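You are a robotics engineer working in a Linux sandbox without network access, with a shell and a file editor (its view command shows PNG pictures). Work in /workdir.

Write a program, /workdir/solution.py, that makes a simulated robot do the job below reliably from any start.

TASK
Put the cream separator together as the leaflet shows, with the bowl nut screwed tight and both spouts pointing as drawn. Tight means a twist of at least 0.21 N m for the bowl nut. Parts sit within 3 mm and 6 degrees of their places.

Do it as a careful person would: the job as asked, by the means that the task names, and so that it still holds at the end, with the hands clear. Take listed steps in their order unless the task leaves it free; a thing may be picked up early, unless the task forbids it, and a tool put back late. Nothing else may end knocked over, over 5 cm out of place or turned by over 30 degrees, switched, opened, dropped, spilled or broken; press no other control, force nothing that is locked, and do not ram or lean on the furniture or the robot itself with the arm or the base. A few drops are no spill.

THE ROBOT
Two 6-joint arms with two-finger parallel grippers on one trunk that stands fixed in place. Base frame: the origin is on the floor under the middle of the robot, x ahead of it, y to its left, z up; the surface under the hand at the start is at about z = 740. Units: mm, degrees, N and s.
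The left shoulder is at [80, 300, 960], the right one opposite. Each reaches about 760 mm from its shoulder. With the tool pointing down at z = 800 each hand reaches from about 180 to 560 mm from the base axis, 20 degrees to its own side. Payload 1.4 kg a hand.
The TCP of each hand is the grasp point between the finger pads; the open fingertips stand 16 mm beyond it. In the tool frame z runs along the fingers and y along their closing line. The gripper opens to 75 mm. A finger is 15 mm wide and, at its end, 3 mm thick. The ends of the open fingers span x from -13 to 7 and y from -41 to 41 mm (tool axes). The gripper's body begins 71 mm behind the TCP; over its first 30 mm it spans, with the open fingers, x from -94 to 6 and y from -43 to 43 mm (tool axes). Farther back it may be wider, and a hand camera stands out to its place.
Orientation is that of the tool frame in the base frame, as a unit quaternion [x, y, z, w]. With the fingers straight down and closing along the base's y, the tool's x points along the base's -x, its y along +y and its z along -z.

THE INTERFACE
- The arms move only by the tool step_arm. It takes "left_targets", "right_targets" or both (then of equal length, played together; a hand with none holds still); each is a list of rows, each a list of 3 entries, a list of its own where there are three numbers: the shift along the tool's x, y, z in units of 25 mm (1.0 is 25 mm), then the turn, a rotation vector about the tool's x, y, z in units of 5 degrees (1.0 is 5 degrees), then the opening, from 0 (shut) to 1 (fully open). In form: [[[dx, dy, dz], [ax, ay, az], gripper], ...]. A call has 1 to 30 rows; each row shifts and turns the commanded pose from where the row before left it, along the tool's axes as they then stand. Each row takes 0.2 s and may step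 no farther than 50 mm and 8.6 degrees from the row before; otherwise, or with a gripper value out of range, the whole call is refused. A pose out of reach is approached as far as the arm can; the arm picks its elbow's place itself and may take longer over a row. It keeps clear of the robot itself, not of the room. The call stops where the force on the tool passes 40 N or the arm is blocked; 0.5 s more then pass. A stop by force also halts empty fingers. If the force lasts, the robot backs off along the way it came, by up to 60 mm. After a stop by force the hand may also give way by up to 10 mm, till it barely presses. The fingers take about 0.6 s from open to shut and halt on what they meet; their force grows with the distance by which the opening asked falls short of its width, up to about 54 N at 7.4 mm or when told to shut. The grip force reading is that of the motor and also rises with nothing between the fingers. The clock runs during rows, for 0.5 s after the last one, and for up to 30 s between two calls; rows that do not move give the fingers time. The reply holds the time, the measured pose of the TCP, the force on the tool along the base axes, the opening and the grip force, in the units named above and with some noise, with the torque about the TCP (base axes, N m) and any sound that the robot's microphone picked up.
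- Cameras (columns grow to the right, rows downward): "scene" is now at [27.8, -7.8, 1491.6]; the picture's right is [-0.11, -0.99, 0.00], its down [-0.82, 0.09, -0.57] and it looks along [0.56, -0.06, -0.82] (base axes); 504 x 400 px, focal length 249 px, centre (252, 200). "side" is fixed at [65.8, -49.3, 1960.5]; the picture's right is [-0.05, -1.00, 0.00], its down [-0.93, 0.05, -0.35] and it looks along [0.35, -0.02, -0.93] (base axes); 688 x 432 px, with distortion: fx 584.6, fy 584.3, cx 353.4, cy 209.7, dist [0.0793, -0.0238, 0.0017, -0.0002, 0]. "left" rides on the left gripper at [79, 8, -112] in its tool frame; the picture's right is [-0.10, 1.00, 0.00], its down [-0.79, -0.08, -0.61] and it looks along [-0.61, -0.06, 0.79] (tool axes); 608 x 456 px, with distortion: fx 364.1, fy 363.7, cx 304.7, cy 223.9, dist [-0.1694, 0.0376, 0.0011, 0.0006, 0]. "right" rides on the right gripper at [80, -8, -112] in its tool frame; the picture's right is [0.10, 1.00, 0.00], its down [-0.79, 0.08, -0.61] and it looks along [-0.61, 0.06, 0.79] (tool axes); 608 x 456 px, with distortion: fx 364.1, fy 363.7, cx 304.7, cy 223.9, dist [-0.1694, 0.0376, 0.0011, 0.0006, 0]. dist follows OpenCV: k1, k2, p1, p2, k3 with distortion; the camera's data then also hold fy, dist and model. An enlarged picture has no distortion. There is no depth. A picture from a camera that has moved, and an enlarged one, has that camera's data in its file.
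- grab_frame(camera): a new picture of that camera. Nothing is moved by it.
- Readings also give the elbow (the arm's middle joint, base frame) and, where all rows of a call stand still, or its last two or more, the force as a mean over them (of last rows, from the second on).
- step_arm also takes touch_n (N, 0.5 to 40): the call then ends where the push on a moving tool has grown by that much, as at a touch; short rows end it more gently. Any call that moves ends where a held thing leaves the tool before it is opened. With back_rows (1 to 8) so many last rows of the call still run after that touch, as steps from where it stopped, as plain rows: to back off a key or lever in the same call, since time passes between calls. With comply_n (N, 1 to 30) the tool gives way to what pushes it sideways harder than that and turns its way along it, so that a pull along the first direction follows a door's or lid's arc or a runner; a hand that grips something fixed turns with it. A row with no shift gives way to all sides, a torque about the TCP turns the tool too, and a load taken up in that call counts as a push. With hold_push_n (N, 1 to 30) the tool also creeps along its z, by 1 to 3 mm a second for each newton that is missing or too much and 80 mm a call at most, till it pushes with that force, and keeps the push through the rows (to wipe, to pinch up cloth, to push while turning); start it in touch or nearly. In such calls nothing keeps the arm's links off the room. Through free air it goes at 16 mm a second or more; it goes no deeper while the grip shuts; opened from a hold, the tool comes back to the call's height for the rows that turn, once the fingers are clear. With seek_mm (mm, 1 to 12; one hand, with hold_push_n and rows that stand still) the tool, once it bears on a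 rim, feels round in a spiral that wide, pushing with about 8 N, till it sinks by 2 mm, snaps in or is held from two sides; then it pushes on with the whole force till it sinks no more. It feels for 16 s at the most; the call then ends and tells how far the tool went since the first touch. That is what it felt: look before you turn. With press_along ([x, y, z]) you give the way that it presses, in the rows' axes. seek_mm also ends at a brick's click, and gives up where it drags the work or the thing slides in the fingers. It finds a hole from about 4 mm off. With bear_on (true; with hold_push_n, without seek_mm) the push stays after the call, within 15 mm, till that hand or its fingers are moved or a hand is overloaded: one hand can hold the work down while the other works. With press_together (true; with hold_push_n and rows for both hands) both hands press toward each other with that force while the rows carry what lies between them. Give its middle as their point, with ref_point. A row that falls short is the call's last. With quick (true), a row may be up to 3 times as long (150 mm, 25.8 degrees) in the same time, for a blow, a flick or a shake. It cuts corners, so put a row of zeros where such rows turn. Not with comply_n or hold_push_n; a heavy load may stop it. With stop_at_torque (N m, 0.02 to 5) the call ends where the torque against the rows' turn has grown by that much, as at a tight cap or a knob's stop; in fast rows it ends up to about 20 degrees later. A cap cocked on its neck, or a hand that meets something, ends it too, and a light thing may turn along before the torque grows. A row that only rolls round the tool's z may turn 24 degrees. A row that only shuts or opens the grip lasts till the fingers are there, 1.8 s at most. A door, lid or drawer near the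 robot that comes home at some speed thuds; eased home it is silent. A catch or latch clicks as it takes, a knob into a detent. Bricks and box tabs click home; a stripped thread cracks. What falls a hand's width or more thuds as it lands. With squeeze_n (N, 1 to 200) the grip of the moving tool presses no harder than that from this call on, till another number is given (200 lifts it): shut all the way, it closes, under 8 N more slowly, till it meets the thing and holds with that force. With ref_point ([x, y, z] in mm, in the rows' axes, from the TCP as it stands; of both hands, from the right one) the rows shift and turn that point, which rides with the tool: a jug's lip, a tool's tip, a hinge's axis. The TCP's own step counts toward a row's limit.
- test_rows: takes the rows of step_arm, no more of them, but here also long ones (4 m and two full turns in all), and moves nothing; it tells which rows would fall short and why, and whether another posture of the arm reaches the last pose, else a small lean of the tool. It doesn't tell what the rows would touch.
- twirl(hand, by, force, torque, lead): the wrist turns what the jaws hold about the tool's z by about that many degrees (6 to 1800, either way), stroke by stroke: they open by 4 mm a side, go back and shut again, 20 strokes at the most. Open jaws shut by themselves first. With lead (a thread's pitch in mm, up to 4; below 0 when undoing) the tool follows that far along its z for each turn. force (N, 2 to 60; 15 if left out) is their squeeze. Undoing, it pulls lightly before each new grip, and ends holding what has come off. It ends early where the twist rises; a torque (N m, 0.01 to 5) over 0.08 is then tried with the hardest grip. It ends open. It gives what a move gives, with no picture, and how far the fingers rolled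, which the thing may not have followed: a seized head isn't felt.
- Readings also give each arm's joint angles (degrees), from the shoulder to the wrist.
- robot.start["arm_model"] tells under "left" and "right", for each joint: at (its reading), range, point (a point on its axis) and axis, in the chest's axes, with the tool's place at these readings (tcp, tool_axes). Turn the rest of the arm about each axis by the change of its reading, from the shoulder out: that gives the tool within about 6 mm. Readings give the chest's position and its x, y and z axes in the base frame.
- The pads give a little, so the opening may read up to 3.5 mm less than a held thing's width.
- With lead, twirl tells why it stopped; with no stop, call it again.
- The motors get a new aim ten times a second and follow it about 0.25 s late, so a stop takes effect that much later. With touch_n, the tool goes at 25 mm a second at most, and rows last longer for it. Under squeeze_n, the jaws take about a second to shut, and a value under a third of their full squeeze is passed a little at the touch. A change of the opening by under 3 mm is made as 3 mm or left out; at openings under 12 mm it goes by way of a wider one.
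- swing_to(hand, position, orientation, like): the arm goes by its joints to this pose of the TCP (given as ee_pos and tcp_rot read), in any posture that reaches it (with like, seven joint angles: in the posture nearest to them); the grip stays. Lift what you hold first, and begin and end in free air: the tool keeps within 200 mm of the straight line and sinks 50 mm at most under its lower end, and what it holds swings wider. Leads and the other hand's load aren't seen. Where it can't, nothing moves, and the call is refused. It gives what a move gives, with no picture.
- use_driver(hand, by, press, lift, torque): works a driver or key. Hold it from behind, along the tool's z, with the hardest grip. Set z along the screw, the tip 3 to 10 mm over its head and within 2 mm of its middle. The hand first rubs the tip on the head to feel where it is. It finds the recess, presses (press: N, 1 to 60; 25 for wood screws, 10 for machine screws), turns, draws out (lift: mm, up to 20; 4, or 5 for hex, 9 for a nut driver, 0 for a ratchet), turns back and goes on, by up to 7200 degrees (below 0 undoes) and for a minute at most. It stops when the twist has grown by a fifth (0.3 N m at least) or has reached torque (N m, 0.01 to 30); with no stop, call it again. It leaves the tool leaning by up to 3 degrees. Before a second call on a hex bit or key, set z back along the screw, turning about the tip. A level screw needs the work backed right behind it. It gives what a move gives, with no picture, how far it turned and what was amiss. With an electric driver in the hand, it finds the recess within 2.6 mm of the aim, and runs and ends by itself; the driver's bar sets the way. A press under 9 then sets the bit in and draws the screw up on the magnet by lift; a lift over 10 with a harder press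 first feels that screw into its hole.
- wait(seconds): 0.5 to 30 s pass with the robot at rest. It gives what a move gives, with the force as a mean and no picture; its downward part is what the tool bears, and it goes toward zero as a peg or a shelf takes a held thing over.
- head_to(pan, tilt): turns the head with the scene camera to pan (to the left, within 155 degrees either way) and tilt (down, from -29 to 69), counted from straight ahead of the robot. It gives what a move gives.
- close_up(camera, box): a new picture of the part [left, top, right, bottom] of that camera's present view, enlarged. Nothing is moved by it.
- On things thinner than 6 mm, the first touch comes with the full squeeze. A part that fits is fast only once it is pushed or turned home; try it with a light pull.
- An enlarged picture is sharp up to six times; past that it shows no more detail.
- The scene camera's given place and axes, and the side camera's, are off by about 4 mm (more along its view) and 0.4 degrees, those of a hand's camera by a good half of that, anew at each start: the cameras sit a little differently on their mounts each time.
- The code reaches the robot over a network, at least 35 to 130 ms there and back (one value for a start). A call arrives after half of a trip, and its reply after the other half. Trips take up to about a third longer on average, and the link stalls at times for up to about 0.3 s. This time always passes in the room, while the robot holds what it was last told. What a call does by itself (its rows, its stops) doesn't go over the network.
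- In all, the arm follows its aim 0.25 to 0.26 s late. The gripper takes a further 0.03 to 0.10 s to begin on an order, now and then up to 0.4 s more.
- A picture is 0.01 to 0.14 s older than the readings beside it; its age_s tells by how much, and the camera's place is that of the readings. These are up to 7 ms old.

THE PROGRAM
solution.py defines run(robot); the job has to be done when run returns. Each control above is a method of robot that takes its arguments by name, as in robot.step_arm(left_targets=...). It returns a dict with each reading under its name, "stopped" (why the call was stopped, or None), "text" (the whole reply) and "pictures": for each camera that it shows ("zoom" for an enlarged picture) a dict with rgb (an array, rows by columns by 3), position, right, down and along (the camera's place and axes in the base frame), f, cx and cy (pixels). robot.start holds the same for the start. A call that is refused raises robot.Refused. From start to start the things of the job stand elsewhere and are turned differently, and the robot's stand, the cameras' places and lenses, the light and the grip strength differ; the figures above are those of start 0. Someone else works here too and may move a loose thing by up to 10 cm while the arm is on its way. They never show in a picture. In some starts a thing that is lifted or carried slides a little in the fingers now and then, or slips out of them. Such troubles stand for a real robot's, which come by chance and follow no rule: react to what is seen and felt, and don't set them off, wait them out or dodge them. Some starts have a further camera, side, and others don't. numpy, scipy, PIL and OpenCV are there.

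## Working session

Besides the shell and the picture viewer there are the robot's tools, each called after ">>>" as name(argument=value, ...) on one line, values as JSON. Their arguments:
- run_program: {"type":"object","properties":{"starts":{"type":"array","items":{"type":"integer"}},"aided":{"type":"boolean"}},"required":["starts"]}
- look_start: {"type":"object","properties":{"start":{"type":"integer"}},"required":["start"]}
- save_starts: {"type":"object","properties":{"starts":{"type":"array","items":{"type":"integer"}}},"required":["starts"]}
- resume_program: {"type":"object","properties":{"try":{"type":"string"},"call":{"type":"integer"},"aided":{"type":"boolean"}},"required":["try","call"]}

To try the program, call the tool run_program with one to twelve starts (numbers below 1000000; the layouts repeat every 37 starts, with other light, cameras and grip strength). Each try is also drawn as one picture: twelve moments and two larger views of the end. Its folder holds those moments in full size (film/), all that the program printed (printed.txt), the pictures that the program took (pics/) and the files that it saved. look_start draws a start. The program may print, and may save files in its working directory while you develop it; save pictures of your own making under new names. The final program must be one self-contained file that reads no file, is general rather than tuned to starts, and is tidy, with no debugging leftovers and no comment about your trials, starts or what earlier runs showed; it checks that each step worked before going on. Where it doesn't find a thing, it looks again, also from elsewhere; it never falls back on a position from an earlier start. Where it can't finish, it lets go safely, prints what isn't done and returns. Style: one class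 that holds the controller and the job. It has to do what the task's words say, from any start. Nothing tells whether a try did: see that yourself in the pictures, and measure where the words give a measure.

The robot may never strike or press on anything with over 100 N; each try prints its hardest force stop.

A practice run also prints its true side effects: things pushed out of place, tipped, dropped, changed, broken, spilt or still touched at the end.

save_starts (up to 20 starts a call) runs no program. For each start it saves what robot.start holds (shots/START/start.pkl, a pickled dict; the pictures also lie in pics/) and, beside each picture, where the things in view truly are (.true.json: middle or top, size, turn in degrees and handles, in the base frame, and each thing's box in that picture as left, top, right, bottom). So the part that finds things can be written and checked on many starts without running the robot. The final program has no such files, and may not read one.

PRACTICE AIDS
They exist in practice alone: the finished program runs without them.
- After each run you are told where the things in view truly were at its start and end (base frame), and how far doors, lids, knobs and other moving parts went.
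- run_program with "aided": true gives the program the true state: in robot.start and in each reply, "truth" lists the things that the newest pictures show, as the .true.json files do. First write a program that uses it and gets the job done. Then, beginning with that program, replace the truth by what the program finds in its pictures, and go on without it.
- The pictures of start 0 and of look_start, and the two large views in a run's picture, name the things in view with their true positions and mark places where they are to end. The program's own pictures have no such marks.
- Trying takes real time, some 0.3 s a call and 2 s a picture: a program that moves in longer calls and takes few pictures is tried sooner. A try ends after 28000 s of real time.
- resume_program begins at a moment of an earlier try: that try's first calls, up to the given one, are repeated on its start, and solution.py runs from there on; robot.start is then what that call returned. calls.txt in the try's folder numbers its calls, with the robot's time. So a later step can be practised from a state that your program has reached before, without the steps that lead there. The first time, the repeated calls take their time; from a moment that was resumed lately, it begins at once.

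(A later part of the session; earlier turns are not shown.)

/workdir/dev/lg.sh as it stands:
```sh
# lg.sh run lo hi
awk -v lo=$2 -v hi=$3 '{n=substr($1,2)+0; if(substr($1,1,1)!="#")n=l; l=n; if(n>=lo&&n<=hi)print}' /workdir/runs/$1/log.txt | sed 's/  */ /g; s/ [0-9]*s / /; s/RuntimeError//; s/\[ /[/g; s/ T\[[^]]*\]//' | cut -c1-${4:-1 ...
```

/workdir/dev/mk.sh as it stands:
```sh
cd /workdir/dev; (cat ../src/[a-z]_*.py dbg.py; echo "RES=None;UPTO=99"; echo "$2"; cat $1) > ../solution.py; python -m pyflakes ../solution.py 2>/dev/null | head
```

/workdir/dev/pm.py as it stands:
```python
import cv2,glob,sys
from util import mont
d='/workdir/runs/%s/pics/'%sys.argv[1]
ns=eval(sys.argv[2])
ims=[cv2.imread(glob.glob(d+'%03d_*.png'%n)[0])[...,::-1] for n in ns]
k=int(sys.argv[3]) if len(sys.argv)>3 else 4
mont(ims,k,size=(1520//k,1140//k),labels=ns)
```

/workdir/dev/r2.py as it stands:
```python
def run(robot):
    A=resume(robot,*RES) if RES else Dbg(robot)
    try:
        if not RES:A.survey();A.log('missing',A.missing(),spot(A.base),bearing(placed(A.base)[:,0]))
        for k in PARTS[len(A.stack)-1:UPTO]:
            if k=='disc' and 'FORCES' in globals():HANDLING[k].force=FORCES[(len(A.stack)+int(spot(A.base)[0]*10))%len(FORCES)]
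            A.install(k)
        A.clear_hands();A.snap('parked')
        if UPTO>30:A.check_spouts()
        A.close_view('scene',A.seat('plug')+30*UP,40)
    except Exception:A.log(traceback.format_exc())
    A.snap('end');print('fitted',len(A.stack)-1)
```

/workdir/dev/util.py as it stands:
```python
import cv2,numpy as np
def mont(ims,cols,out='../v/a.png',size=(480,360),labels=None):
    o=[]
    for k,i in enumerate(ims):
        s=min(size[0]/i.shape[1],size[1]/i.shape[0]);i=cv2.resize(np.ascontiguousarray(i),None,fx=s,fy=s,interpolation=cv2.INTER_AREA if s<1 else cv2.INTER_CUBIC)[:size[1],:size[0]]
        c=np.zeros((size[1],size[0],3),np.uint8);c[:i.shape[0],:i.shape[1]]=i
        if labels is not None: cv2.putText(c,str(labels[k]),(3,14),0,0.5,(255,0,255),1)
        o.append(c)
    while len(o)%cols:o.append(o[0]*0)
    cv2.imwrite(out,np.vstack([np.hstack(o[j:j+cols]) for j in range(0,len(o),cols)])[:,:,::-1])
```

View /workdir/v/a.png

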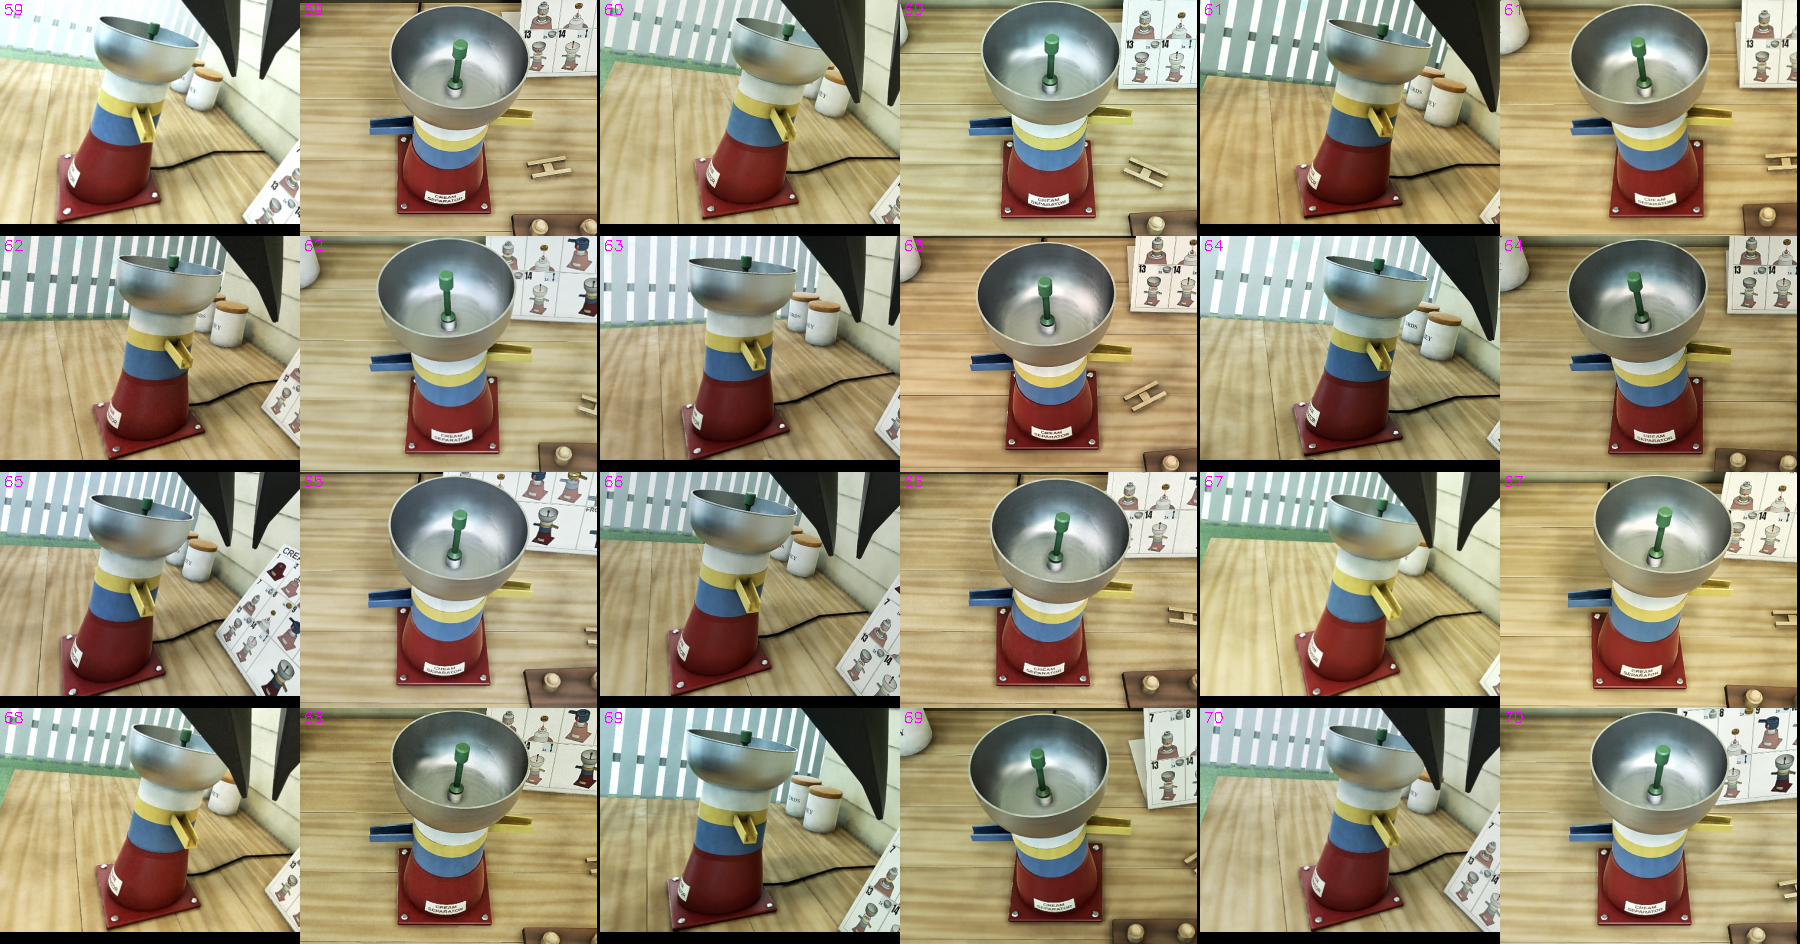

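```bash
cd /workdir/dev; python pm.py 036_start59 "[876,889,898,908]" 4
```

```text
Traceback (most recent call last):
  File "/workdir/dev/pm.py", line 5, in <module>
    ims=[cv2.imread(glob.glob(d+'%03d_*.png'%n)[0])[...,::-1] for n in ns]
                    ~~~~~~~~~~~~~~~~~~~~~~~~~~~^^^
IndexError: list index out of range
```

View /workdir/v/a.png

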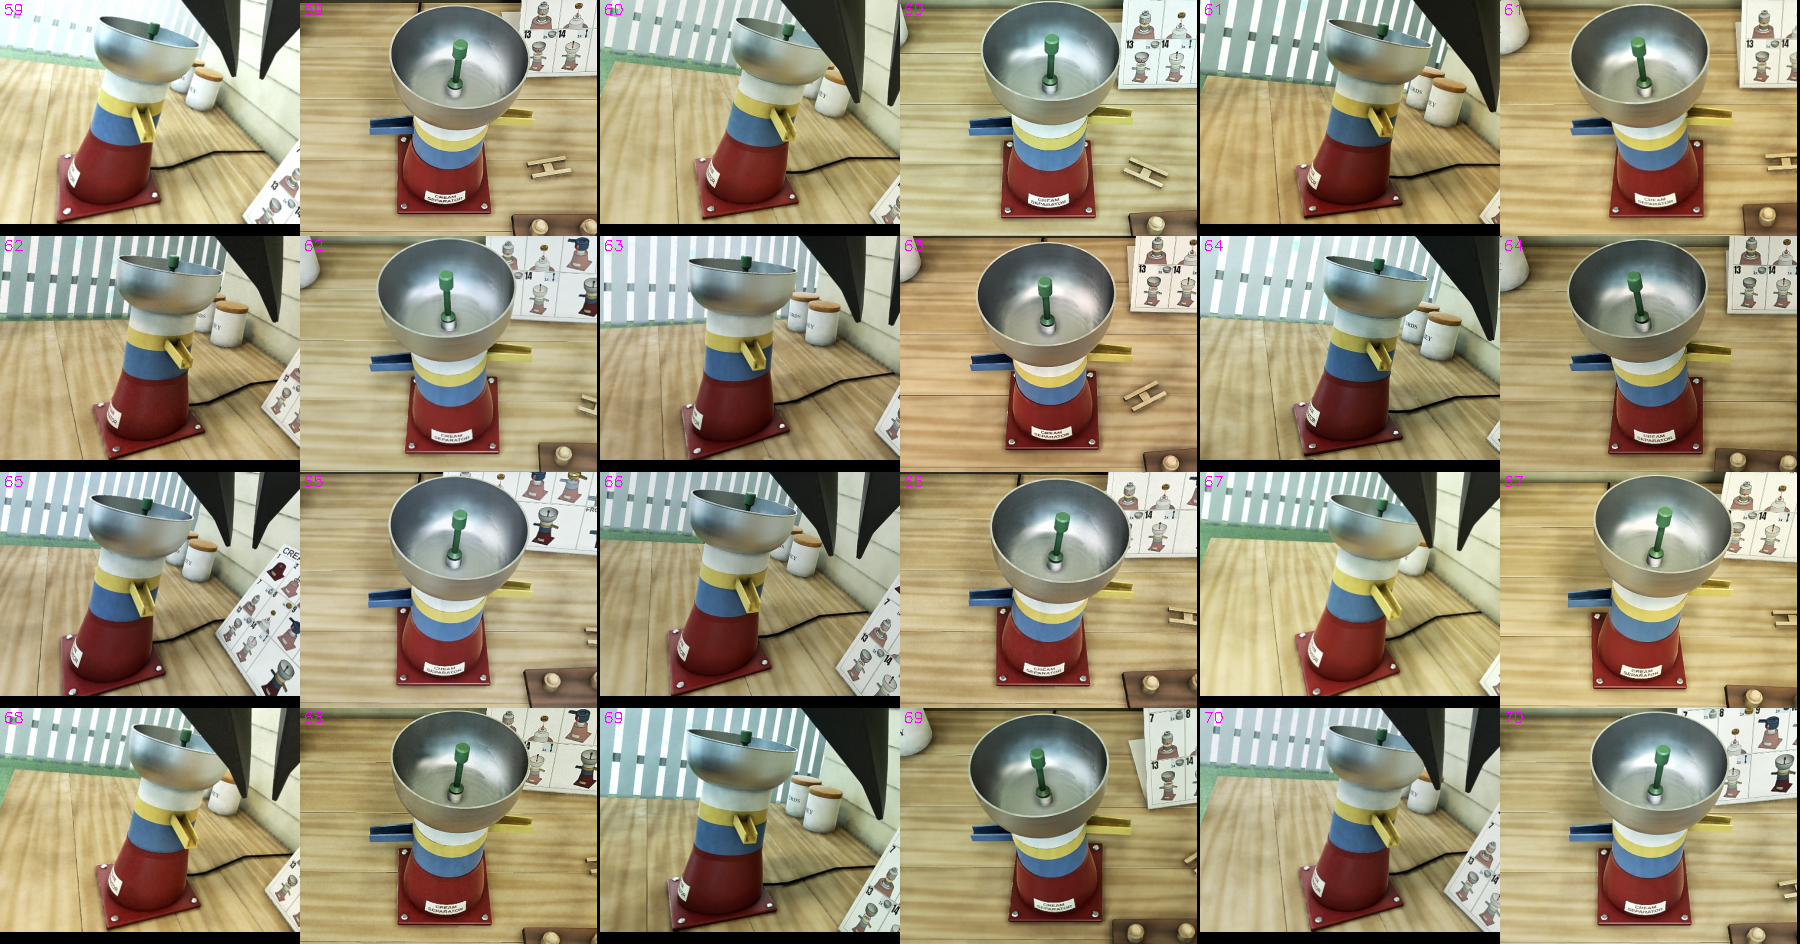

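```bash
cd /workdir/runs/036_start59/pics; ls *.png | sort -n | awk -F_ '$1>860 && $1<925' | tr '\n' ' '; ls *.png | wc -l; ls *.png | sort -n | tail -1
```

```text
861_zoom.png 863_zoom.png 864_zoom.png 865_zoom.png 870_zoom.png 871_zoom.png 872_zoom.png 888_zoom.png 889_zoom.png 890_zoom.png 894_zoom.png 907_zoom.png 909_zoom.png 910_zoom.png 911_zoom.png 924_zoom.png 271
1118_zoom.png
```

```bash
cd /workdir/runs/036_start59/pics; ls *.png | sort -n | grep -B6 -A12 "9[0-9][0-9]_scene" | tr '\n' ' '; L=$(ls *.png | sort -n | grep -B5 -A9 "9[0-9][0-9]_scene" | cut -d_ -f1 | sed -n '1p;2p;6p;15p' | tr '\n' ','); cd /workdir/dev; python pm.py 036_start59 "[$L]" 4 && echo ok
```

```text
926_zoom.png 929_zoom.png 942_zoom.png 948_zoom.png 949_zoom.png 950_zoom.png 951_scene.png 952_zoom.png 953_zoom.png 954_zoom.png 955_zoom.png 956_zoom.png 957_zoom.png 958_zoom.png 959_zoom.png 961_zoom.png 963_zoom.png 966_zoom.png 979_zoom.png ok
```

View /workdir/v/a.png

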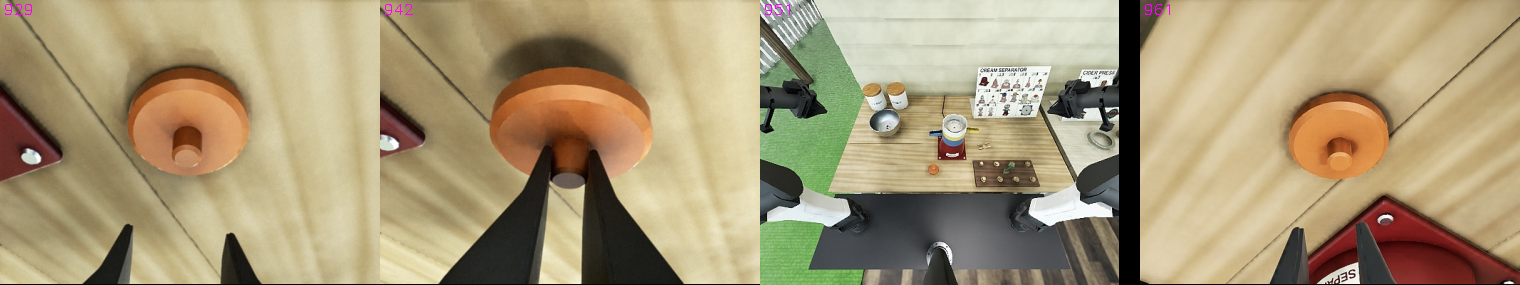

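```bash
cd /workdir/dev; sh mk.sh r2.py; tail -3 ../solution.py
```

```text
        A.close_view('scene',A.seat('plug')+30*UP,40)
    except Exception:A.log(traceback.format_exc())
    A.snap('end');print('fitted',len(A.stack)-1)
```

>>> run_program(starts=[71,72,73,74,75,76,77,78,79,80,81,82], aided=true)

```text
start 71: the program ran to its end; ended at 1503 s after 1054 calls; force stops 0; side effects: none; picture: runs/037_start71/film.png
truly, at the start (base frame, mm): bowl bottom middle [551.0, -392.0, 780.0], turned 53.0 degrees; rubber ring middle [514.0, -242.0, 751.0], turned -62.0 degrees; distributor cone middle [399.0, -508.0, 759.0], turned 77.0 degrees; cone disc middle [327.0, -137.0, 768.0], turned -90.0 degrees; cone disc middle [327.0, -219.0, 768.0], turned -90.0 degrees; cone disc middle [327.0, -301.0, 768.0], turned -90.0 degrees; cone disc middle [327.0, -383.0, 768.0], turned -90.0 degrees; cone disc middle [409.0, -137.0, 768.0], turned -90.0 degrees; cone disc middle [409.0, -219.0, 768.0], turned -90.0 degrees; cone disc middle [409.0, -383.0, 768.0], turned -90.0 degrees; necked disc middle [409.0, -301.0, 773.0], turned -90.0 degrees; bowl hood middle [552.0, -110.0, 769.0], turned 22.0 degrees; milk spout middle [648.0, 198.0, 769.0], turned 179.0 degrees; cream spout middle [343.0, 431.0, 757.0], turned 174.0 degrees; float chamber middle [343.0, 251.0, 761.0], turned 40.0 degrees; float middle [479.0, 178.0, 753.0], turned -158.0 degrees
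truly, at the end (base frame, mm): bowl bottom middle [500.0, 30.0, 886.0], turned 85.0 degrees; rubber ring middle [500.0, 30.0, 853.0], turned 25.0 degrees; distributor cone middle [500.0, 29.0, 882.0], turned 145.0 degrees; cone disc middle [500.0, 29.0, 878.0], turned -65.0 degrees; cone disc middle [499.0, 30.0, 881.0], turned -65.0 degrees; cone disc middle [500.0, 30.0, 884.0], turned -128.0 degrees; cone disc middle [500.0, 30.0, 887.0], turned -89.0 degrees; cone disc middle [500.0, 29.0, 869.0], turned -83.0 degrees; cone disc middle [500.0, 30.0, 872.0], turned -37.0 degrees; cone disc middle [500.0, 29.0, 875.0], turned -56.0 degrees; necked disc middle [501.0, 30.0, 895.0], turned -100.0 degrees; bowl hood middle [500.0, 30.0, 884.0], turned 35.0 degrees; milk spout middle [501.0, 62.0, 874.0], turned 88.0 degrees; cream spout middle [500.0, -5.0, 914.0], turned -90.0 degrees; float chamber middle [501.0, 28.0, 945.0], turned -10.0 degrees; float middle [502.0, 30.0, 947.0], turned -138.0 degrees
fitted 19

start 72: the program ran to its end; ended at 1564 s after 1083 calls; force stops 0; side effects: none; picture: runs/037_start72/film.png
truly, at the start (base frame, mm): bowl bottom middle [556.0, -180.0, 780.0], turned -62.0 degrees; rubber ring middle [440.0, -275.0, 751.0], turned -99.0 degrees; distributor cone middle [447.0, -502.0, 759.0], turned -60.0 degrees; cone disc middle [269.0, -184.0, 768.0], turned -94.0 degrees; cone disc middle [263.0, -265.0, 768.0], turned -94.0 degrees; cone disc middle [257.0, -347.0, 768.0], turned -94.0 degrees; cone disc middle [252.0, -429.0, 768.0], turned -94.0 degrees; cone disc middle [351.0, -189.0, 768.0], turned -94.0 degrees; cone disc middle [345.0, -271.0, 768.0], turned -94.0 degrees; cone disc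 middle [334.0, -435.0, 768.0], turned -94.0 degrees; necked disc middle [339.0, -353.0, 773.0], turned -94.0 degrees; bowl hood middle [555.0, -354.0, 769.0], turned 24.0 degrees; milk spout middle [632.0, 129.0, 769.0], turned -150.0 degrees; cream spout middle [369.0, 335.0, 757.0], turned -96.0 degrees; float chamber middle [343.0, 139.0, 761.0], turned 84.0 degrees; float middle [304.0, -42.0, 753.0], turned -17.0 degrees
truly, at the end (base frame, mm): bowl bottom middle [450.0, -20.0, 886.0], turned -37.0 degrees; rubber ring middle [449.0, -20.0, 853.0], turned -143.0 degrees; distributor cone middle [451.0, -20.0, 882.0], turned 5.0 degrees; cone disc middle [450.0, -21.0, 878.0], turned -78.0 degrees; cone disc middle [450.0, -20.0, 881.0], turned -78.0 degrees; cone disc middle [451.0, -20.0, 884.0], turned -149.0 degrees; cone disc middle [451.0, -20.0, 887.0], turned -75.0 degrees; cone disc middle [451.0, -20.0, 869.0], turned -81.0 degrees; cone disc middle [451.0, -21.0, 872.0], turned -96.0 degrees; cone disc middle [451.0, -20.0, 875.0], turned -46.0 degrees; necked disc middle [451.0, -20.0, 895.0], turned -55.0 degrees; bowl hood middle [450.0, -20.0, 884.0], turned -97.0 degrees; milk spout middle [451.0, 13.0, 874.0], turned 89.0 degrees; cream spout middle [451.0, -52.0, 914.0], turned -90.0 degrees; float chamber middle [451.0, -19.0, 945.0], turned 62.0 degrees; float middle [451.0, -19.0, 947.0], turned -36.0 degrees
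fitted 19

start 73: the program ran to its end; ended at 1574 s after 1136 calls; force stops 0; side effects: none; picture: runs/037_start73/film.png
truly, at the start (base frame, mm): bowl bottom middle [360.0, -18.0, 780.0], turned -13.0 degrees; rubber ring middle [532.0, -179.0, 751.0], turned -93.0 degrees; distributor cone middle [660.0, -149.0, 759.0], turned 77.0 degrees; cone disc middle [346.0, -122.0, 768.0], turned -95.0 degrees; cone disc middle [339.0, -204.0, 768.0], turned -95.0 degrees; cone disc middle [331.0, -285.0, 768.0], turned -95.0 degrees; cone disc middle [324.0, -367.0, 768.0], turned -95.0 degrees; cone disc middle [428.0, -129.0, 768.0], turned -95.0 degrees; cone disc middle [420.0, -211.0, 768.0], turned -95.0 degrees; cone disc middle [406.0, -374.0, 768.0], turned -95.0 degrees; necked disc middle [413.0, -292.0, 773.0], turned -95.0 degrees; bowl hood middle [572.0, -308.0, 769.0], turned 129.0 degrees; milk spout middle [608.0, 248.0, 769.0], turned 176.0 degrees; cream spout middle [398.0, 573.0, 757.0], turned 32.0 degrees; float chamber middle [363.0, 282.0, 761.0], turned -53.0 degrees; float middle [633.0, -8.0, 753.0], turned 162.0 degrees
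truly, at the end (base frame, mm): bowl bottom middle [500.0, 80.0, 886.0], turned 24.0 degrees; rubber ring middle [500.0, 80.0, 853.0], turned -114.0 degrees; distributor cone middle [501.0, 80.0, 882.0], turned 95.0 degrees; cone disc middle [500.0, 80.0, 878.0], turned -73.0 degrees; cone disc middle [501.0, 80.0, 881.0], turned -61.0 degrees; cone disc middle [501.0, 80.0, 884.0], turned -120.0 degrees; cone disc middle [500.0, 80.0, 887.0], turned -99.0 degrees; cone disc middle [500.0, 79.0, 869.0], turned -70.0 degrees; cone disc middle [501.0, 80.0, 872.0], turned -28.0 degrees; cone disc middle [501.0, 81.0, 875.0], turned -53.0 degrees; necked disc middle [501.0, 80.0, 895.0], turned -113.0 degrees; bowl hood middle [500.0, 80.0, 884.0], turned 165.0 degrees; milk spout middle [500.0, 113.0, 874.0], turned 90.0 degrees; cream spout middle [501.0, 48.0, 914.0], turned -90.0 degrees; float chamber middle [501.0, 82.0, 945.0], turned -74.0 degrees; float middle [500.0, 81.0, 947.0], turned 151.0 degrees
fitted 19

start 74: the program ran to its end; ended at 1480 s after 1002 calls; force stops 0; side effects: none; picture: runs/037_start74/film.png
truly, at the start (base frame, mm): bowl bottom middle [608.0, -280.0, 780.0], turned 97.0 degrees; rubber ring middle [480.0, -379.0, 751.0], turned -68.0 degrees; distributor cone middle [558.0, -528.0, 759.0], turned 40.0 degrees; cone disc middle [301.0, -315.0, 768.0], turned -92.0 degrees; cone disc middle [298.0, -397.0, 768.0], turned -92.0 degrees; cone disc middle [295.0, -479.0, 768.0], turned -92.0 degrees; cone disc middle [292.0, -561.0, 768.0], turned -92.0 degrees; cone disc middle [383.0, -318.0, 768.0], turned -92.0 degrees; cone disc middle [380.0, -400.0, 768.0], turned -92.0 degrees; cone disc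 middle [374.0, -564.0, 768.0], turned -92.0 degrees; necked disc middle [377.0, -482.0, 773.0], turned -92.0 degrees; bowl hood middle [604.0, -399.0, 769.0], turned -117.0 degrees; milk spout middle [571.0, 56.0, 769.0], turned -14.0 degrees; cream spout middle [348.0, 353.0, 757.0], turned -100.0 degrees; float chamber middle [393.0, 67.0, 761.0], turned -179.0 degrees; float middle [293.0, -104.0, 753.0], turned -144.0 degrees
truly, at the end (base frame, mm): bowl bottom middle [450.0, -120.0, 886.0], turned 144.0 degrees; rubber ring middle [450.0, -119.0, 853.0], turned 15.0 degrees; distributor cone middle [450.0, -121.0, 882.0], turned 86.0 degrees; cone disc middle [451.0, -121.0, 878.0], turned -68.0 degrees; cone disc middle [451.0, -120.0, 881.0], turned -37.0 degrees; cone disc middle [450.0, -121.0, 884.0], turned -86.0 degrees; cone disc middle [450.0, -120.0, 887.0], turned -26.0 degrees; cone disc middle [451.0, -121.0, 869.0], turned -68.0 degrees; cone disc middle [451.0, -121.0, 872.0], turned -65.0 degrees; cone disc middle [450.0, -120.0, 875.0], turned -35.0 degrees; necked disc middle [451.0, -120.0, 895.0], turned -48.0 degrees; bowl hood middle [450.0, -120.0, 884.0], turned -80.0 degrees; milk spout middle [451.0, -87.0, 874.0], turned 90.0 degrees; cream spout middle [450.0, -152.0, 914.0], turned -91.0 degrees; float chamber middle [450.0, -120.0, 945.0], turned 162.0 degrees; float middle [451.0, -119.0, 947.0], turned -163.0 degrees
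fitted 19

start 75: the program ran to its end; ended at 1468 s after 1090 calls; force stops 0; side effects: none; picture: runs/037_start75/film.png
truly, at the start (base frame, mm): bowl bottom middle [500.0, -180.0, 780.0], turned -82.0 degrees; rubber ring middle [552.0, -318.0, 751.0], turned -103.0 degrees; distributor cone middle [652.0, -285.0, 759.0], turned 166.0 degrees; cone disc middle [330.0, -217.0, 768.0], turned -90.0 degrees; cone disc middle [330.0, -299.0, 768.0], turned -90.0 degrees; cone disc middle [330.0, -381.0, 768.0], turned -90.0 degrees; cone disc middle [329.0, -463.0, 768.0], turned -90.0 degrees; cone disc middle [412.0, -218.0, 768.0], turned -90.0 degrees; cone disc middle [412.0, -300.0, 768.0], turned -90.0 degrees; cone disc middle [411.0, -464.0, 768.0], turned -90.0 degrees; necked disc middle [412.0, -382.0, 773.0], turned -90.0 degrees; bowl hood middle [704.0, -66.0, 769.0], turned -152.0 degrees; milk spout middle [666.0, 166.0, 769.0], turned -36.0 degrees; cream spout middle [357.0, 379.0, 757.0], turned -86.0 degrees; float chamber middle [340.0, 194.0, 761.0], turned -113.0 degrees; float middle [486.0, 190.0, 753.0], turned -26.0 degrees
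truly, at the end (base frame, mm): bowl bottom middle [500.0, -20.0, 886.0], turned -96.0 degrees; rubber ring middle [501.0, -20.0, 853.0], turned -133.0 degrees; distributor cone middle [500.0, -20.0, 882.0], turned -176.0 degrees; cone disc middle [501.0, -20.0, 878.0], turned -101.0 degrees; cone disc middle [499.0, -20.0, 881.0], turned -30.0 degrees; cone disc middle [500.0, -20.0, 884.0], turned -91.0 degrees; cone disc middle [500.0, -20.0, 887.0], turned -42.0 degrees; cone disc middle [500.0, -20.0, 869.0], turned -84.0 degrees; cone disc middle [501.0, -20.0, 872.0], turned -103.0 degrees; cone disc middle [500.0, -19.0, 875.0], turned -38.0 degrees; necked disc middle [500.0, -20.0, 895.0], turned -42.0 degrees; bowl hood middle [501.0, -20.0, 884.0], turned -146.0 degrees; milk spout middle [501.0, 13.0, 874.0], turned 89.0 degrees; cream spout middle [499.0, -54.0, 914.0], turned -90.0 degrees; float chamber middle [499.0, -21.0, 945.0], turned -134.0 degrees; float middle [498.0, -21.0, 947.0], turned -55.0 degrees
fitted 19

start 76: the program ran to its end; ended at 1558 s after 1125 calls; force stops 0; side effects: none; picture: runs/037_start76/film.png
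truly, at the start (base frame, mm): bowl bottom middle [542.0, -292.0, 780.0], turned -131.0 degrees; rubber ring middle [539.0, -139.0, 751.0], turned -121.0 degrees; distributor cone middle [407.0, -466.0, 759.0], turned 53.0 degrees; cone disc middle [310.0, -68.0, 768.0], turned -91.0 degrees; cone disc middle [309.0, -150.0, 768.0], turned -91.0 degrees; cone disc middle [308.0, -232.0, 768.0], turned -91.0 degrees; cone disc middle [307.0, -314.0, 768.0], turned -91.0 degrees; cone disc middle [392.0, -69.0, 768.0], turned -91.0 degrees; cone disc middle [391.0, -151.0, 768.0], turned -91.0 degrees; cone disc middle [389.0, -315.0, 768.0], turned -91.0 degrees; necked disc middle [390.0, -233.0, 773.0], turned -91.0 degrees; bowl hood middle [728.0, 6.0, 769.0], turned -11.0 degrees; milk spout middle [748.0, 192.0, 769.0], turned -15.0 degrees; cream spout middle [345.0, 435.0, 757.0], turned -77.0 degrees; float chamber middle [442.0, 214.0, 762.0], turned 85.0 degrees; float middle [620.0, -29.0, 753.0], turned 47.0 degrees
truly, at the end (base frame, mm): bowl bottom middle [500.0, 80.0, 886.0], turned -94.0 degrees; rubber ring middle [500.0, 81.0, 853.0], turned -144.0 degrees; distributor cone middle [500.0, 80.0, 882.0], turned 104.0 degrees; cone disc middle [501.0, 81.0, 878.0], turned -68.0 degrees; cone disc middle [500.0, 80.0, 881.0], turned -69.0 degrees; cone disc middle [501.0, 80.0, 884.0], turned -141.0 degrees; cone disc middle [500.0, 80.0, 887.0], turned -55.0 degrees; cone disc middle [501.0, 80.0, 869.0], turned -80.0 degrees; cone disc middle [500.0, 80.0, 872.0], turned -20.0 degrees; cone disc middle [501.0, 80.0, 875.0], turned -78.0 degrees; necked disc middle [501.0, 80.0, 895.0], turned -124.0 degrees; bowl hood middle [501.0, 80.0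, 884.0], turned -74.0 degrees; milk spout middle [501.0, 113.0, 874.0], turned 90.0 degrees; cream spout middle [501.0, 46.0, 914.0], turned -90.0 degrees; float chamber middle [501.0, 80.0, 945.0], turned 63.0 degrees; float middle [501.0, 81.0, 947.0], turned 28.0 degrees
fitted 19

start 77: the program ran to its end; ended at 1403 s after 1034 calls; force stops 0; side effects: none; picture: runs/037_start77/film.png
truly, at the start (base frame, mm): bowl bottom middle [646.0, -151.0, 780.0], turned -159.0 degrees; rubber ring middle [501.0, -327.0, 751.0], turned -57.0 degrees; distributor cone middle [585.0, -440.0, 759.0], turned -64.0 degrees; cone disc middle [303.0, -276.0, 768.0], turned -89.0 degrees; cone disc middle [305.0, -358.0, 768.0], turned -89.0 degrees; cone disc middle [307.0, -440.0, 768.0], turned -89.0 degrees; cone disc middle [310.0, -522.0, 768.0], turned -89.0 degrees; cone disc middle [385.0, -274.0, 768.0], turned -89.0 degrees; cone disc middle [387.0, -356.0, 768.0], turned -89.0 degrees; cone disc middle [391.0, -520.0, 768.0], turned -89.0 degrees; necked disc middle [389.0, -438.0, 773.0], turned -89.0 degrees; bowl hood middle [610.0, -287.0, 769.0], turned 143.0 degrees; milk spout middle [564.0, 72.0, 769.0], turned 161.0 degrees; cream spout middle [315.0, 352.0, 757.0], turned 70.0 degrees; float chamber middle [348.0, 65.0, 761.0], turned -95.0 degrees; float middle [344.0, -46.0, 753.0], turned -100.0 degrees
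truly, at the end (base frame, mm): bowl bottom middle [500.0, -120.0, 886.0], turned -157.0 degrees; rubber ring middle [500.0, -120.0, 853.0], turned -6.0 degrees; distributor cone middle [500.0, -119.0, 882.0], turned -37.0 degrees; cone disc middle [501.0, -120.0, 887.0], turned -119.0 degrees; cone disc middle [501.0, -119.0, 884.0], turned -50.0 degrees; cone disc middle [500.0, -119.0, 881.0], turned -95.0 degrees; cone disc middle [501.0, -120.0, 878.0], turned -43.0 degrees; cone disc middle [500.0, -119.0, 875.0], turned -80.0 degrees; cone disc middle [500.0, -120.0, 872.0], turned -112.0 degrees; cone disc middle [501.0, -119.0, 869.0], turned -42.0 degrees; necked disc middle [500.0, -119.0, 895.0], turned -58.0 degrees; bowl hood middle [500.0, -119.0, 884.0], turned 150.0 degrees; milk spout middle [500.0, -88.0, 874.0], turned 90.0 degrees; cream spout middle [499.0, -153.0, 914.0], turned -89.0 degrees; float chamber middle [498.0, -120.0, 945.0], turned -125.0 degrees; float middle [499.0, -120.0, 947.0], turned -120.0 degrees
fitted 19

start 78: the program ran to its end; ended at 912 s after 571 calls; force stops 1, the hardest at 40 N; side effects: sep leaflet is still touched; picture: runs/037_start78/film.png
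truly, at the start (base frame, mm): bowl bottom middle [479.0, -233.0, 780.0], turned -71.0 degrees; rubber ring middle [391.0, -325.0, 751.0], turned -91.0 degrees; distributor cone middle [418.0, -431.0, 759.0], turned -53.0 degrees; cone disc middle [222.0, -243.0, 768.0], turned -95.0 degrees; cone disc middle [215.0, -325.0, 768.0], turned -95.0 degrees; cone disc middle [208.0, -406.0, 768.0], turned -95.0 degrees; cone disc middle [202.0, -488.0, 768.0], turned -95.0 degrees; cone disc middle [304.0, -250.0, 768.0], turned -95.0 degrees; cone disc middle [297.0, -332.0, 768.0], turned -95.0 degrees; cone disc middle [283.0, -495.0, 768.0], turned -95.0 degrees; necked disc middle [290.0, -413.0, 773.0], turned -95.0 degrees; bowl hood middle [536.0, -350.0, 769.0], turned 15.0 degrees; milk spout middle [631.0, 60.0, 769.0], turned 5.0 degrees; cream spout middle [224.0, 304.0, 757.0], turned -57.0 degrees; float chamber middle [351.0, 74.0, 761.0], turned 62.0 degrees; float middle [229.0, -73.0, 753.0], turned -106.0 degrees
truly, at the end (base frame, mm): bowl bottom middle [400.0, -70.0, 886.0], turned -30.0 degrees; rubber ring middle [401.0, -70.0, 853.0], turned 38.0 degrees; distributor cone middle [401.0, -70.0, 882.0], turned -2.0 degrees; cone disc middle [401.0, -69.0, 878.0], turned 2.0 degrees; cone disc middle [401.0, -69.0, 881.0], turned -124.0 degrees; cone disc middle [304.0, -251.0, 770.0], turned -12.0 degrees; cone disc middle [202.0, -487.0, 768.0], turned -95.0 degrees; cone disc middle [401.0, -71.0, 869.0], turned -72.0 degrees; cone disc middle [401.0, -70.0, 872.0], turned -66.0 degrees; cone disc middle [401.0, -71.0, 875.0], turned -26.0 degrees; necked disc middle [290.0, -412.0, 773.0], turned -95.0 degrees; bowl hood middle [536.0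, -350.0, 769.0], turned 15.0 degrees; milk spout middle [631.0, 60.0, 769.0], turned 5.0 degrees; cream spout middle [224.0, 304.0, 757.0], turned -57.0 degrees; float chamber middle [351.0, 74.0, 761.0], turned 62.0 degrees; float middle [229.0, -73.0, 753.0], turned -106.0 degrees
fitted 8

start 79: the program ran to its end; ended at 1584 s after 1062 calls; force stops 0; side effects: none; picture: runs/037_start79/film.png
truly, at the start (base frame, mm): bowl bottom middle [638.0, -75.0, 780.0], turned -14.0 degrees; rubber ring middle [500.0, -243.0, 751.0], turned -76.0 degrees; distributor cone middle [594.0, -237.0, 759.0], turned -39.0 degrees; cone disc middle [261.0, -195.0, 768.0], turned -83.0 degrees; cone disc middle [271.0, -276.0, 768.0], turned -83.0 degrees; cone disc middle [280.0, -357.0, 768.0], turned -83.0 degrees; cone disc middle [290.0, -439.0, 768.0], turned -83.0 degrees; cone disc middle [342.0, -185.0, 768.0], turned -83.0 degrees; cone disc middle [352.0, -266.0, 768.0], turned -83.0 degrees; cone disc middle [371.0, -429.0, 768.0], turned -83.0 degrees; necked disc middle [361.0, -348.0, 773.0], turned -83.0 degrees; bowl hood middle [545.0, -138.0, 769.0], turned 172.0 degrees; milk spout middle [577.0, 221.0, 769.0], turned 93.0 degrees; cream spout middle [331.0, 378.0, 757.0], turned -154.0 degrees; float chamber middle [280.0, 188.0, 761.0], turned -173.0 degrees; float middle [313.0, 60.0, 753.0], turned 174.0 degrees
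truly, at the end (base frame, mm): bowl bottom middle [450.0, 30.0, 886.0], turned 23.0 degrees; rubber ring middle [450.0, 30.0, 853.0], turned 2.0 degrees; distributor cone middle [450.0, 29.0, 882.0], turned -12.0 degrees; cone disc middle [450.0, 29.0, 887.0], turned -54.0 degrees; cone disc middle [450.0, 29.0, 884.0], turned -57.0 degrees; cone disc middle [450.0, 29.0, 881.0], turned -117.0 degrees; cone disc middle [451.0, 29.0, 878.0], turned -68.0 degrees; cone disc middle [451.0, 30.0, 875.0], turned -69.0 degrees; cone disc middle [450.0, 29.0, 872.0], turned -72.0 degrees; cone disc middle [451.0, 29.0, 869.0], turned -16.0 degrees; necked disc middle [450.0, 29.0, 895.0], turned -38.0 degrees; bowl hood middle [450.0, 30.0, 884.0], turned -179.0 degrees; milk spout middle [451.0, 63.0, 874.0], turned 88.0 degrees; cream spout middle [451.0, -3.0, 914.0], turned -90.0 degrees; float chamber middle [452.0, 30.0, 945.0], turned 159.0 degrees; float middle [453.0, 31.0, 947.0], turned -166.0 degrees
fitted 19

start 80: the program ran to its end; ended at 854 s after 463 calls; force stops 0; side effects: none; picture: runs/037_start80/film.png
truly, at the start (base frame, mm): bowl bottom middle [479.0, -128.0, 780.0], turned -88.0 degrees; rubber ring middle [511.0, -258.0, 751.0], turned -83.0 degrees; distributor cone middle [465.0, -354.0, 759.0], turned -122.0 degrees; cone disc middle [279.0, -112.0, 768.0], turned -96.0 degrees; cone disc middle [270.0, -194.0, 768.0], turned -96.0 degrees; cone disc middle [261.0, -275.0, 768.0], turned -96.0 degrees; cone disc middle [253.0, -357.0, 768.0], turned -96.0 degrees; cone disc middle [361.0, -121.0, 768.0], turned -96.0 degrees; cone disc middle [352.0, -202.0, 768.0], turned -96.0 degrees; cone disc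 middle [334.0, -365.0, 768.0], turned -96.0 degrees; necked disc middle [343.0, -284.0, 773.0], turned -96.0 degrees; bowl hood middle [592.0, -49.0, 769.0], turned -104.0 degrees; milk spout middle [563.0, 195.0, 769.0], turned 20.0 degrees; cream spout middle [363.0, 529.0, 757.0], turned 91.0 degrees; float chamber middle [326.0, 203.0, 761.0], turned 111.0 degrees; float middle [404.0, 339.0, 753.0], turned -155.0 degrees
truly, at the end (base frame, mm): bowl bottom middle [450.0, 30.0, 886.0], turned -36.0 degrees; rubber ring middle [449.0, 31.0, 853.0], turned 47.0 degrees; distributor cone middle [450.0, 30.0, 882.0], turned -71.0 degrees; cone disc middle [279.0, -112.0, 768.0], turned -96.0 degrees; cone disc middle [270.0, -194.0, 768.0], turned -96.0 degrees; cone disc middle [261.0, -275.0, 768.0], turned -96.0 degrees; cone disc middle [253.0, -357.0, 768.0], turned -96.0 degrees; cone disc middle [451.0, 29.0, 869.0], turned -86.0 degrees; cone disc middle [364.0, -200.0, 770.0], turned -114.0 degrees; cone disc middle [334.0, -365.0, 768.0], turned -96.0 degrees; necked disc middle [343.0, -284.0, 773.0], turned -96.0 degrees; bowl hood middle [592.0, -49.0, 769.0], turned -104.0 degrees; milk spout middle [563.0, 195.0, 769.0], turned 20.0 degrees; cream spout middle [363.0, 529.0, 757.0], turned 91.0 degrees; float chamber middle [326.0, 203.0, 761.0], turned 111.0 degrees; float middle [404.0, 339.0, 753.0], turned -155.0 degrees
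fitted 4

start 81: the program ran to its end; ended at 1461 s after 1007 calls; force stops 0; side effects: none; picture: runs/037_start81/film.png
truly, at the start (base frame, mm): bowl bottom middle [529.0, -243.0, 780.0], turned -6.0 degrees; rubber ring middle [405.0, -309.0, 751.0], turned -89.0 degrees; distributor cone middle [425.0, -191.0, 759.0], turned -79.0 degrees; cone disc middle [243.0, -234.0, 768.0], turned -90.0 degrees; cone disc middle [244.0, -316.0, 768.0], turned -90.0 degrees; cone disc middle [245.0, -398.0, 768.0], turned -90.0 degrees; cone disc middle [245.0, -480.0, 768.0], turned -90.0 degrees; cone disc middle [325.0, -234.0, 768.0], turned -90.0 degrees; cone disc middle [326.0, -316.0, 768.0], turned -90.0 degrees; cone disc middle [327.0, -480.0, 768.0], turned -90.0 degrees; necked disc middle [327.0, -398.0, 773.0], turned -90.0 degrees; bowl hood middle [520.0, -362.0, 769.0], turned -140.0 degrees; milk spout middle [515.0, 95.0, 769.0], turned -23.0 degrees; cream spout middle [264.0, 386.0, 757.0], turned -89.0 degrees; float chamber middle [318.0, 182.0, 761.0], turned 173.0 degrees; float middle [266.0, -42.0, 753.0], turned 161.0 degrees
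truly, at the end (base frame, mm): bowl bottom middle [400.0, -70.0, 886.0], turned 23.0 degrees; rubber ring middle [399.0, -71.0, 853.0], turned -125.0 degrees; distributor cone middle [400.0, -70.0, 882.0], turned -71.0 degrees; cone disc middle [400.0, -70.0, 887.0], turned -81.0 degrees; cone disc middle [400.0, -70.0, 884.0], turned -81.0 degrees; cone disc middle [400.0, -70.0, 881.0], turned -113.0 degrees; cone disc middle [400.0, -70.0, 878.0], turned -11.0 degrees; cone disc middle [400.0, -70.0, 875.0], turned -82.0 degrees; cone disc middle [399.0, -70.0, 872.0], turned -73.0 degrees; cone disc middle [400.0, -70.0, 869.0], turned -33.0 degrees; necked disc middle [400.0, -70.0, 895.0], turned -43.0 degrees; bowl hood middle [400.0, -71.0, 884.0], turned -113.0 degrees; milk spout middle [399.0, -37.0, 874.0], turned 90.0 degrees; cream spout middle [399.0, -102.0, 914.0], turned -90.0 degrees; float chamber middle [400.0, -69.0, 945.0], turned 140.0 degrees; float middle [400.0, -69.0, 947.0], turned 130.0 degrees
fitted 19

start 82: the program ran to its end; ended at 1937 s after 1440 calls; force stops 0; side effects: none; picture: runs/037_start82/film.png
truly, at the start (base frame, mm): bowl bottom middle [666.0, -173.0, 780.0], turned -24.0 degrees; rubber ring middle [542.0, -421.0, 751.0], turned -79.0 degrees; distributor cone middle [475.0, -545.0, 759.0], turned -59.0 degrees; cone disc middle [305.0, -317.0, 768.0], turned -89.0 degrees; cone disc middle [306.0, -399.0, 768.0], turned -89.0 degrees; cone disc middle [307.0, -481.0, 768.0], turned -89.0 degrees; cone disc middle [309.0, -563.0, 768.0], turned -89.0 degrees; cone disc middle [386.0, -316.0, 768.0], turned -89.0 degrees; cone disc middle [388.0, -398.0, 768.0], turned -89.0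 degrees; cone disc middle [391.0, -562.0, 768.0], turned -89.0 degrees; necked disc middle [389.0, -480.0, 773.0], turned -89.0 degrees; bowl hood middle [556.0, -270.0, 769.0], turned -93.0 degrees; milk spout middle [680.0, -4.0, 769.0], turned -148.0 degrees; cream spout middle [340.0, 323.0, 757.0], turned 95.0 degrees; float chamber middle [309.0, 112.0, 761.0], turned -137.0 degrees; float middle [356.0, -65.0, 753.0], turned 111.0 degrees
truly, at the end (base frame, mm): bowl bottom middle [500.0, -120.0, 886.0], turned -37.0 degrees; rubber ring middle [500.0, -119.0, 853.0], turned -5.0 degrees; distributor cone middle [500.0, -120.0, 882.0], turned -7.0 degrees; cone disc middle [500.0, -120.0, 887.0], turned -92.0 degrees; cone disc middle [501.0, -120.0, 884.0], turned -37.0 degrees; cone disc middle [500.0, -120.0, 881.0], turned -97.0 degrees; cone disc middle [500.0, -120.0, 878.0], turned -27.0 degrees; cone disc middle [501.0, -121.0, 875.0], turned -73.0 degrees; cone disc middle [500.0, -120.0, 872.0], turned -94.0 degrees; cone disc middle [501.0, -120.0, 869.0], turned -37.0 degrees; necked disc middle [500.0, -120.0, 895.0], turned -59.0 degrees; bowl hood middle [499.0, -120.0, 884.0], turned -114.0 degrees; milk spout middle [500.0, -87.0, 874.0], turned 91.0 degrees; cream spout middle [503.0, -152.0, 914.0], turned -89.0 degrees; float chamber middle [503.0, -119.0, 945.0], turned -173.0 degrees; float middle [503.0, -119.0, 947.0], turned 94.0 degrees
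fitted 19
```

```bash
cd /workdir/dev; cp sol_036.py ../solution.py; F='settle\|work_f\| at \|stack\|recover'; n=$(grep -n "!!" ../runs/037_start78/log.txt | head -1 | cut -d'#' -f2 | cut -d' ' -f1)
sh lg.sh 037_start78 $((n-14)) 999 130 | grep -v "$F" | awk '!/tumble/ || $4>0.25' | head -60
```

```text
#100 see bottom pic101 0.58 0.62 [-0.1 0.3 106.4] lean [-0.1 0.3]
#100 accept bottom -> True
#100 install ring
#100 plan ring -> r t25 s-1 h-90 y120 c9.0
#100 grip ring r t25 s-1 h-90 y120 c9.0
#102 see ring pic103 0.81 [-9.5 -253.9 8.9] lean [-0. -0.] d [-0. -0.6 -0.1] 0
#110 !! grip ('the hand is held back')
#112 plan ring -> r t20 s1 h-90 y130 c9.1
#112 grip ring r t20 s1 h-90 y130 c9.1
#114 see ring pic115 0.90 [-10.7 -254.4 8.9] lean [-0. -0.] d [-1.2 -0.5 -0.1] 0
#121 see ring pic122 0.78 [-10.7 -256.2 33.5] lean [0.6 -0.5] d [1. -1.8 -0.2] 1
#121 put_on ring r t20 s1 h-90 y130 c9.1
#122 align ring r t20 s1 h-90 y130 c9.1 192
#124 see ring pic125 0.63 0.66 [-1.7 -0.8 206.4] lean [1.3 -2.3] d [-0.5 -0.1 -1.6] 3
#127 align ring r t20 s1 h-90 y130 c9.1 131
#130 see ring pic131 0.59 0.55 [1.6 1.6 134.7] lean [-0.9 -0.6] d [0.1 0.1 0.2] 1
#131 lower ring [401.6 -71. 861.5]
#135 lower -> True
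#135 let_go ring
#140 see ring pic141 0.64 0.71 [0.5 -0.4 111. ] lean [-0.4 -1.8]
#140 accept ring -> True
#140 install cone
#140 plan cone -> r t20 s0 h-20 y50 c0.3
#140 grip cone r t20 s0 h-20 y50 c0.3
#142 see cone pic143 0.59 [16.8 -359.1 0. ] lean [0. -0.] d [0.6 0. 0. ] 0
#150 see cone pic151 0.53 [16.7 -359.4 26. ] lean [0.8 -0.4] d [-0.2 0.2 0.3] 1
#150 put_on cone r t20 s0 h-20 y50 c0.3
#151 align cone r t20 s0 h-20 y50 c0.3 188
#153 see cone pic154 0.44 0.55 [-3.1 1.7 202.6] lean [0.3 -0.3] d [0.2 0.3 -0.7] 0
#160 lower cone [401.6 -71. 862.8]
#172 lower -> True
#172 let_go cone
#177 see cone pic178 0.57 0.62 [0.5 -0.3 123.1] lean [-0.1 0.4]
#177 accept cone -> True
#177 install disc
#177 plan disc -> r t20 s0 h10 y20 c4.2
#177 grip disc r t20 s0 h10 y20 c4.2
#179 see disc pic180 0.79 [-97.3 -178.9 23. ] lean [0. 0.] d [-0.9 0. -0. ] 0
#186 see disc pic187 0.79 [-97.1 -178. 50.2] lean [0.3 0.3] d [-0.2 0.1 -0.6] 0
#186 put_on disc r t20 s0 h10 y20 c4.2
#187 align disc r t20 s0 h10 y20 c4.2 188
#189 see disc pic190 0.33 0.77 [-3. -0.1 203.9] lean [-0.1 -1. ] d [-0.4 -0.3 0.2] 1
#192 align disc r t20 s0 h10 y20 c4.2 160
#195 see disc pic196 0.44 0.69 [0.7 -0.4 163.4] lean [-0.3 0.2] d [0.5 0.4 -0.3] 0
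#197 lower disc [401.6 -71. 867. ]
#205 lower -> True
#205 let_go disc
#210 see disc pic211 0.63 0.71 [-0.7 -0.1 124.1] lean [0.2 0.2]
#210 accept disc -> True
#210 install disc
#210 plan disc -> r t15 s0 h0 y30 c4.0
#210 grip disc r t15 s0 h0 y30 c4.0
#212 see disc pic213 0.79 [-104.2 -259.9 23. ] lean [0. 0.] d [-0.8 0.2 -0. ] 0
#224 see disc pic225 0.74 [-102. -260.8 50.3] lean [0.4 0.1] d [-0.1 0.2 -0.5] 0
#224 put_on disc r t15 s0 h0 y30 c4.0
#225 align disc r t15 s0 h0 y30 c4.0 188
#227 see disc pic228 0.36 0.75 [-1.9 -0.3 201.2] lean [-0.5 -0.9] d [0.2 0.3 -0.4] 1
#233 align disc r t15 s0 h0 y30 c4.0 160
#236 see disc pic237 0.50 0.72 [-1.1 -1.3 160. ] lean [0.5 0.5] d [0.1 0.2 -0.3] 0
#239 lower disc [401.6 -71. 870. ]
```

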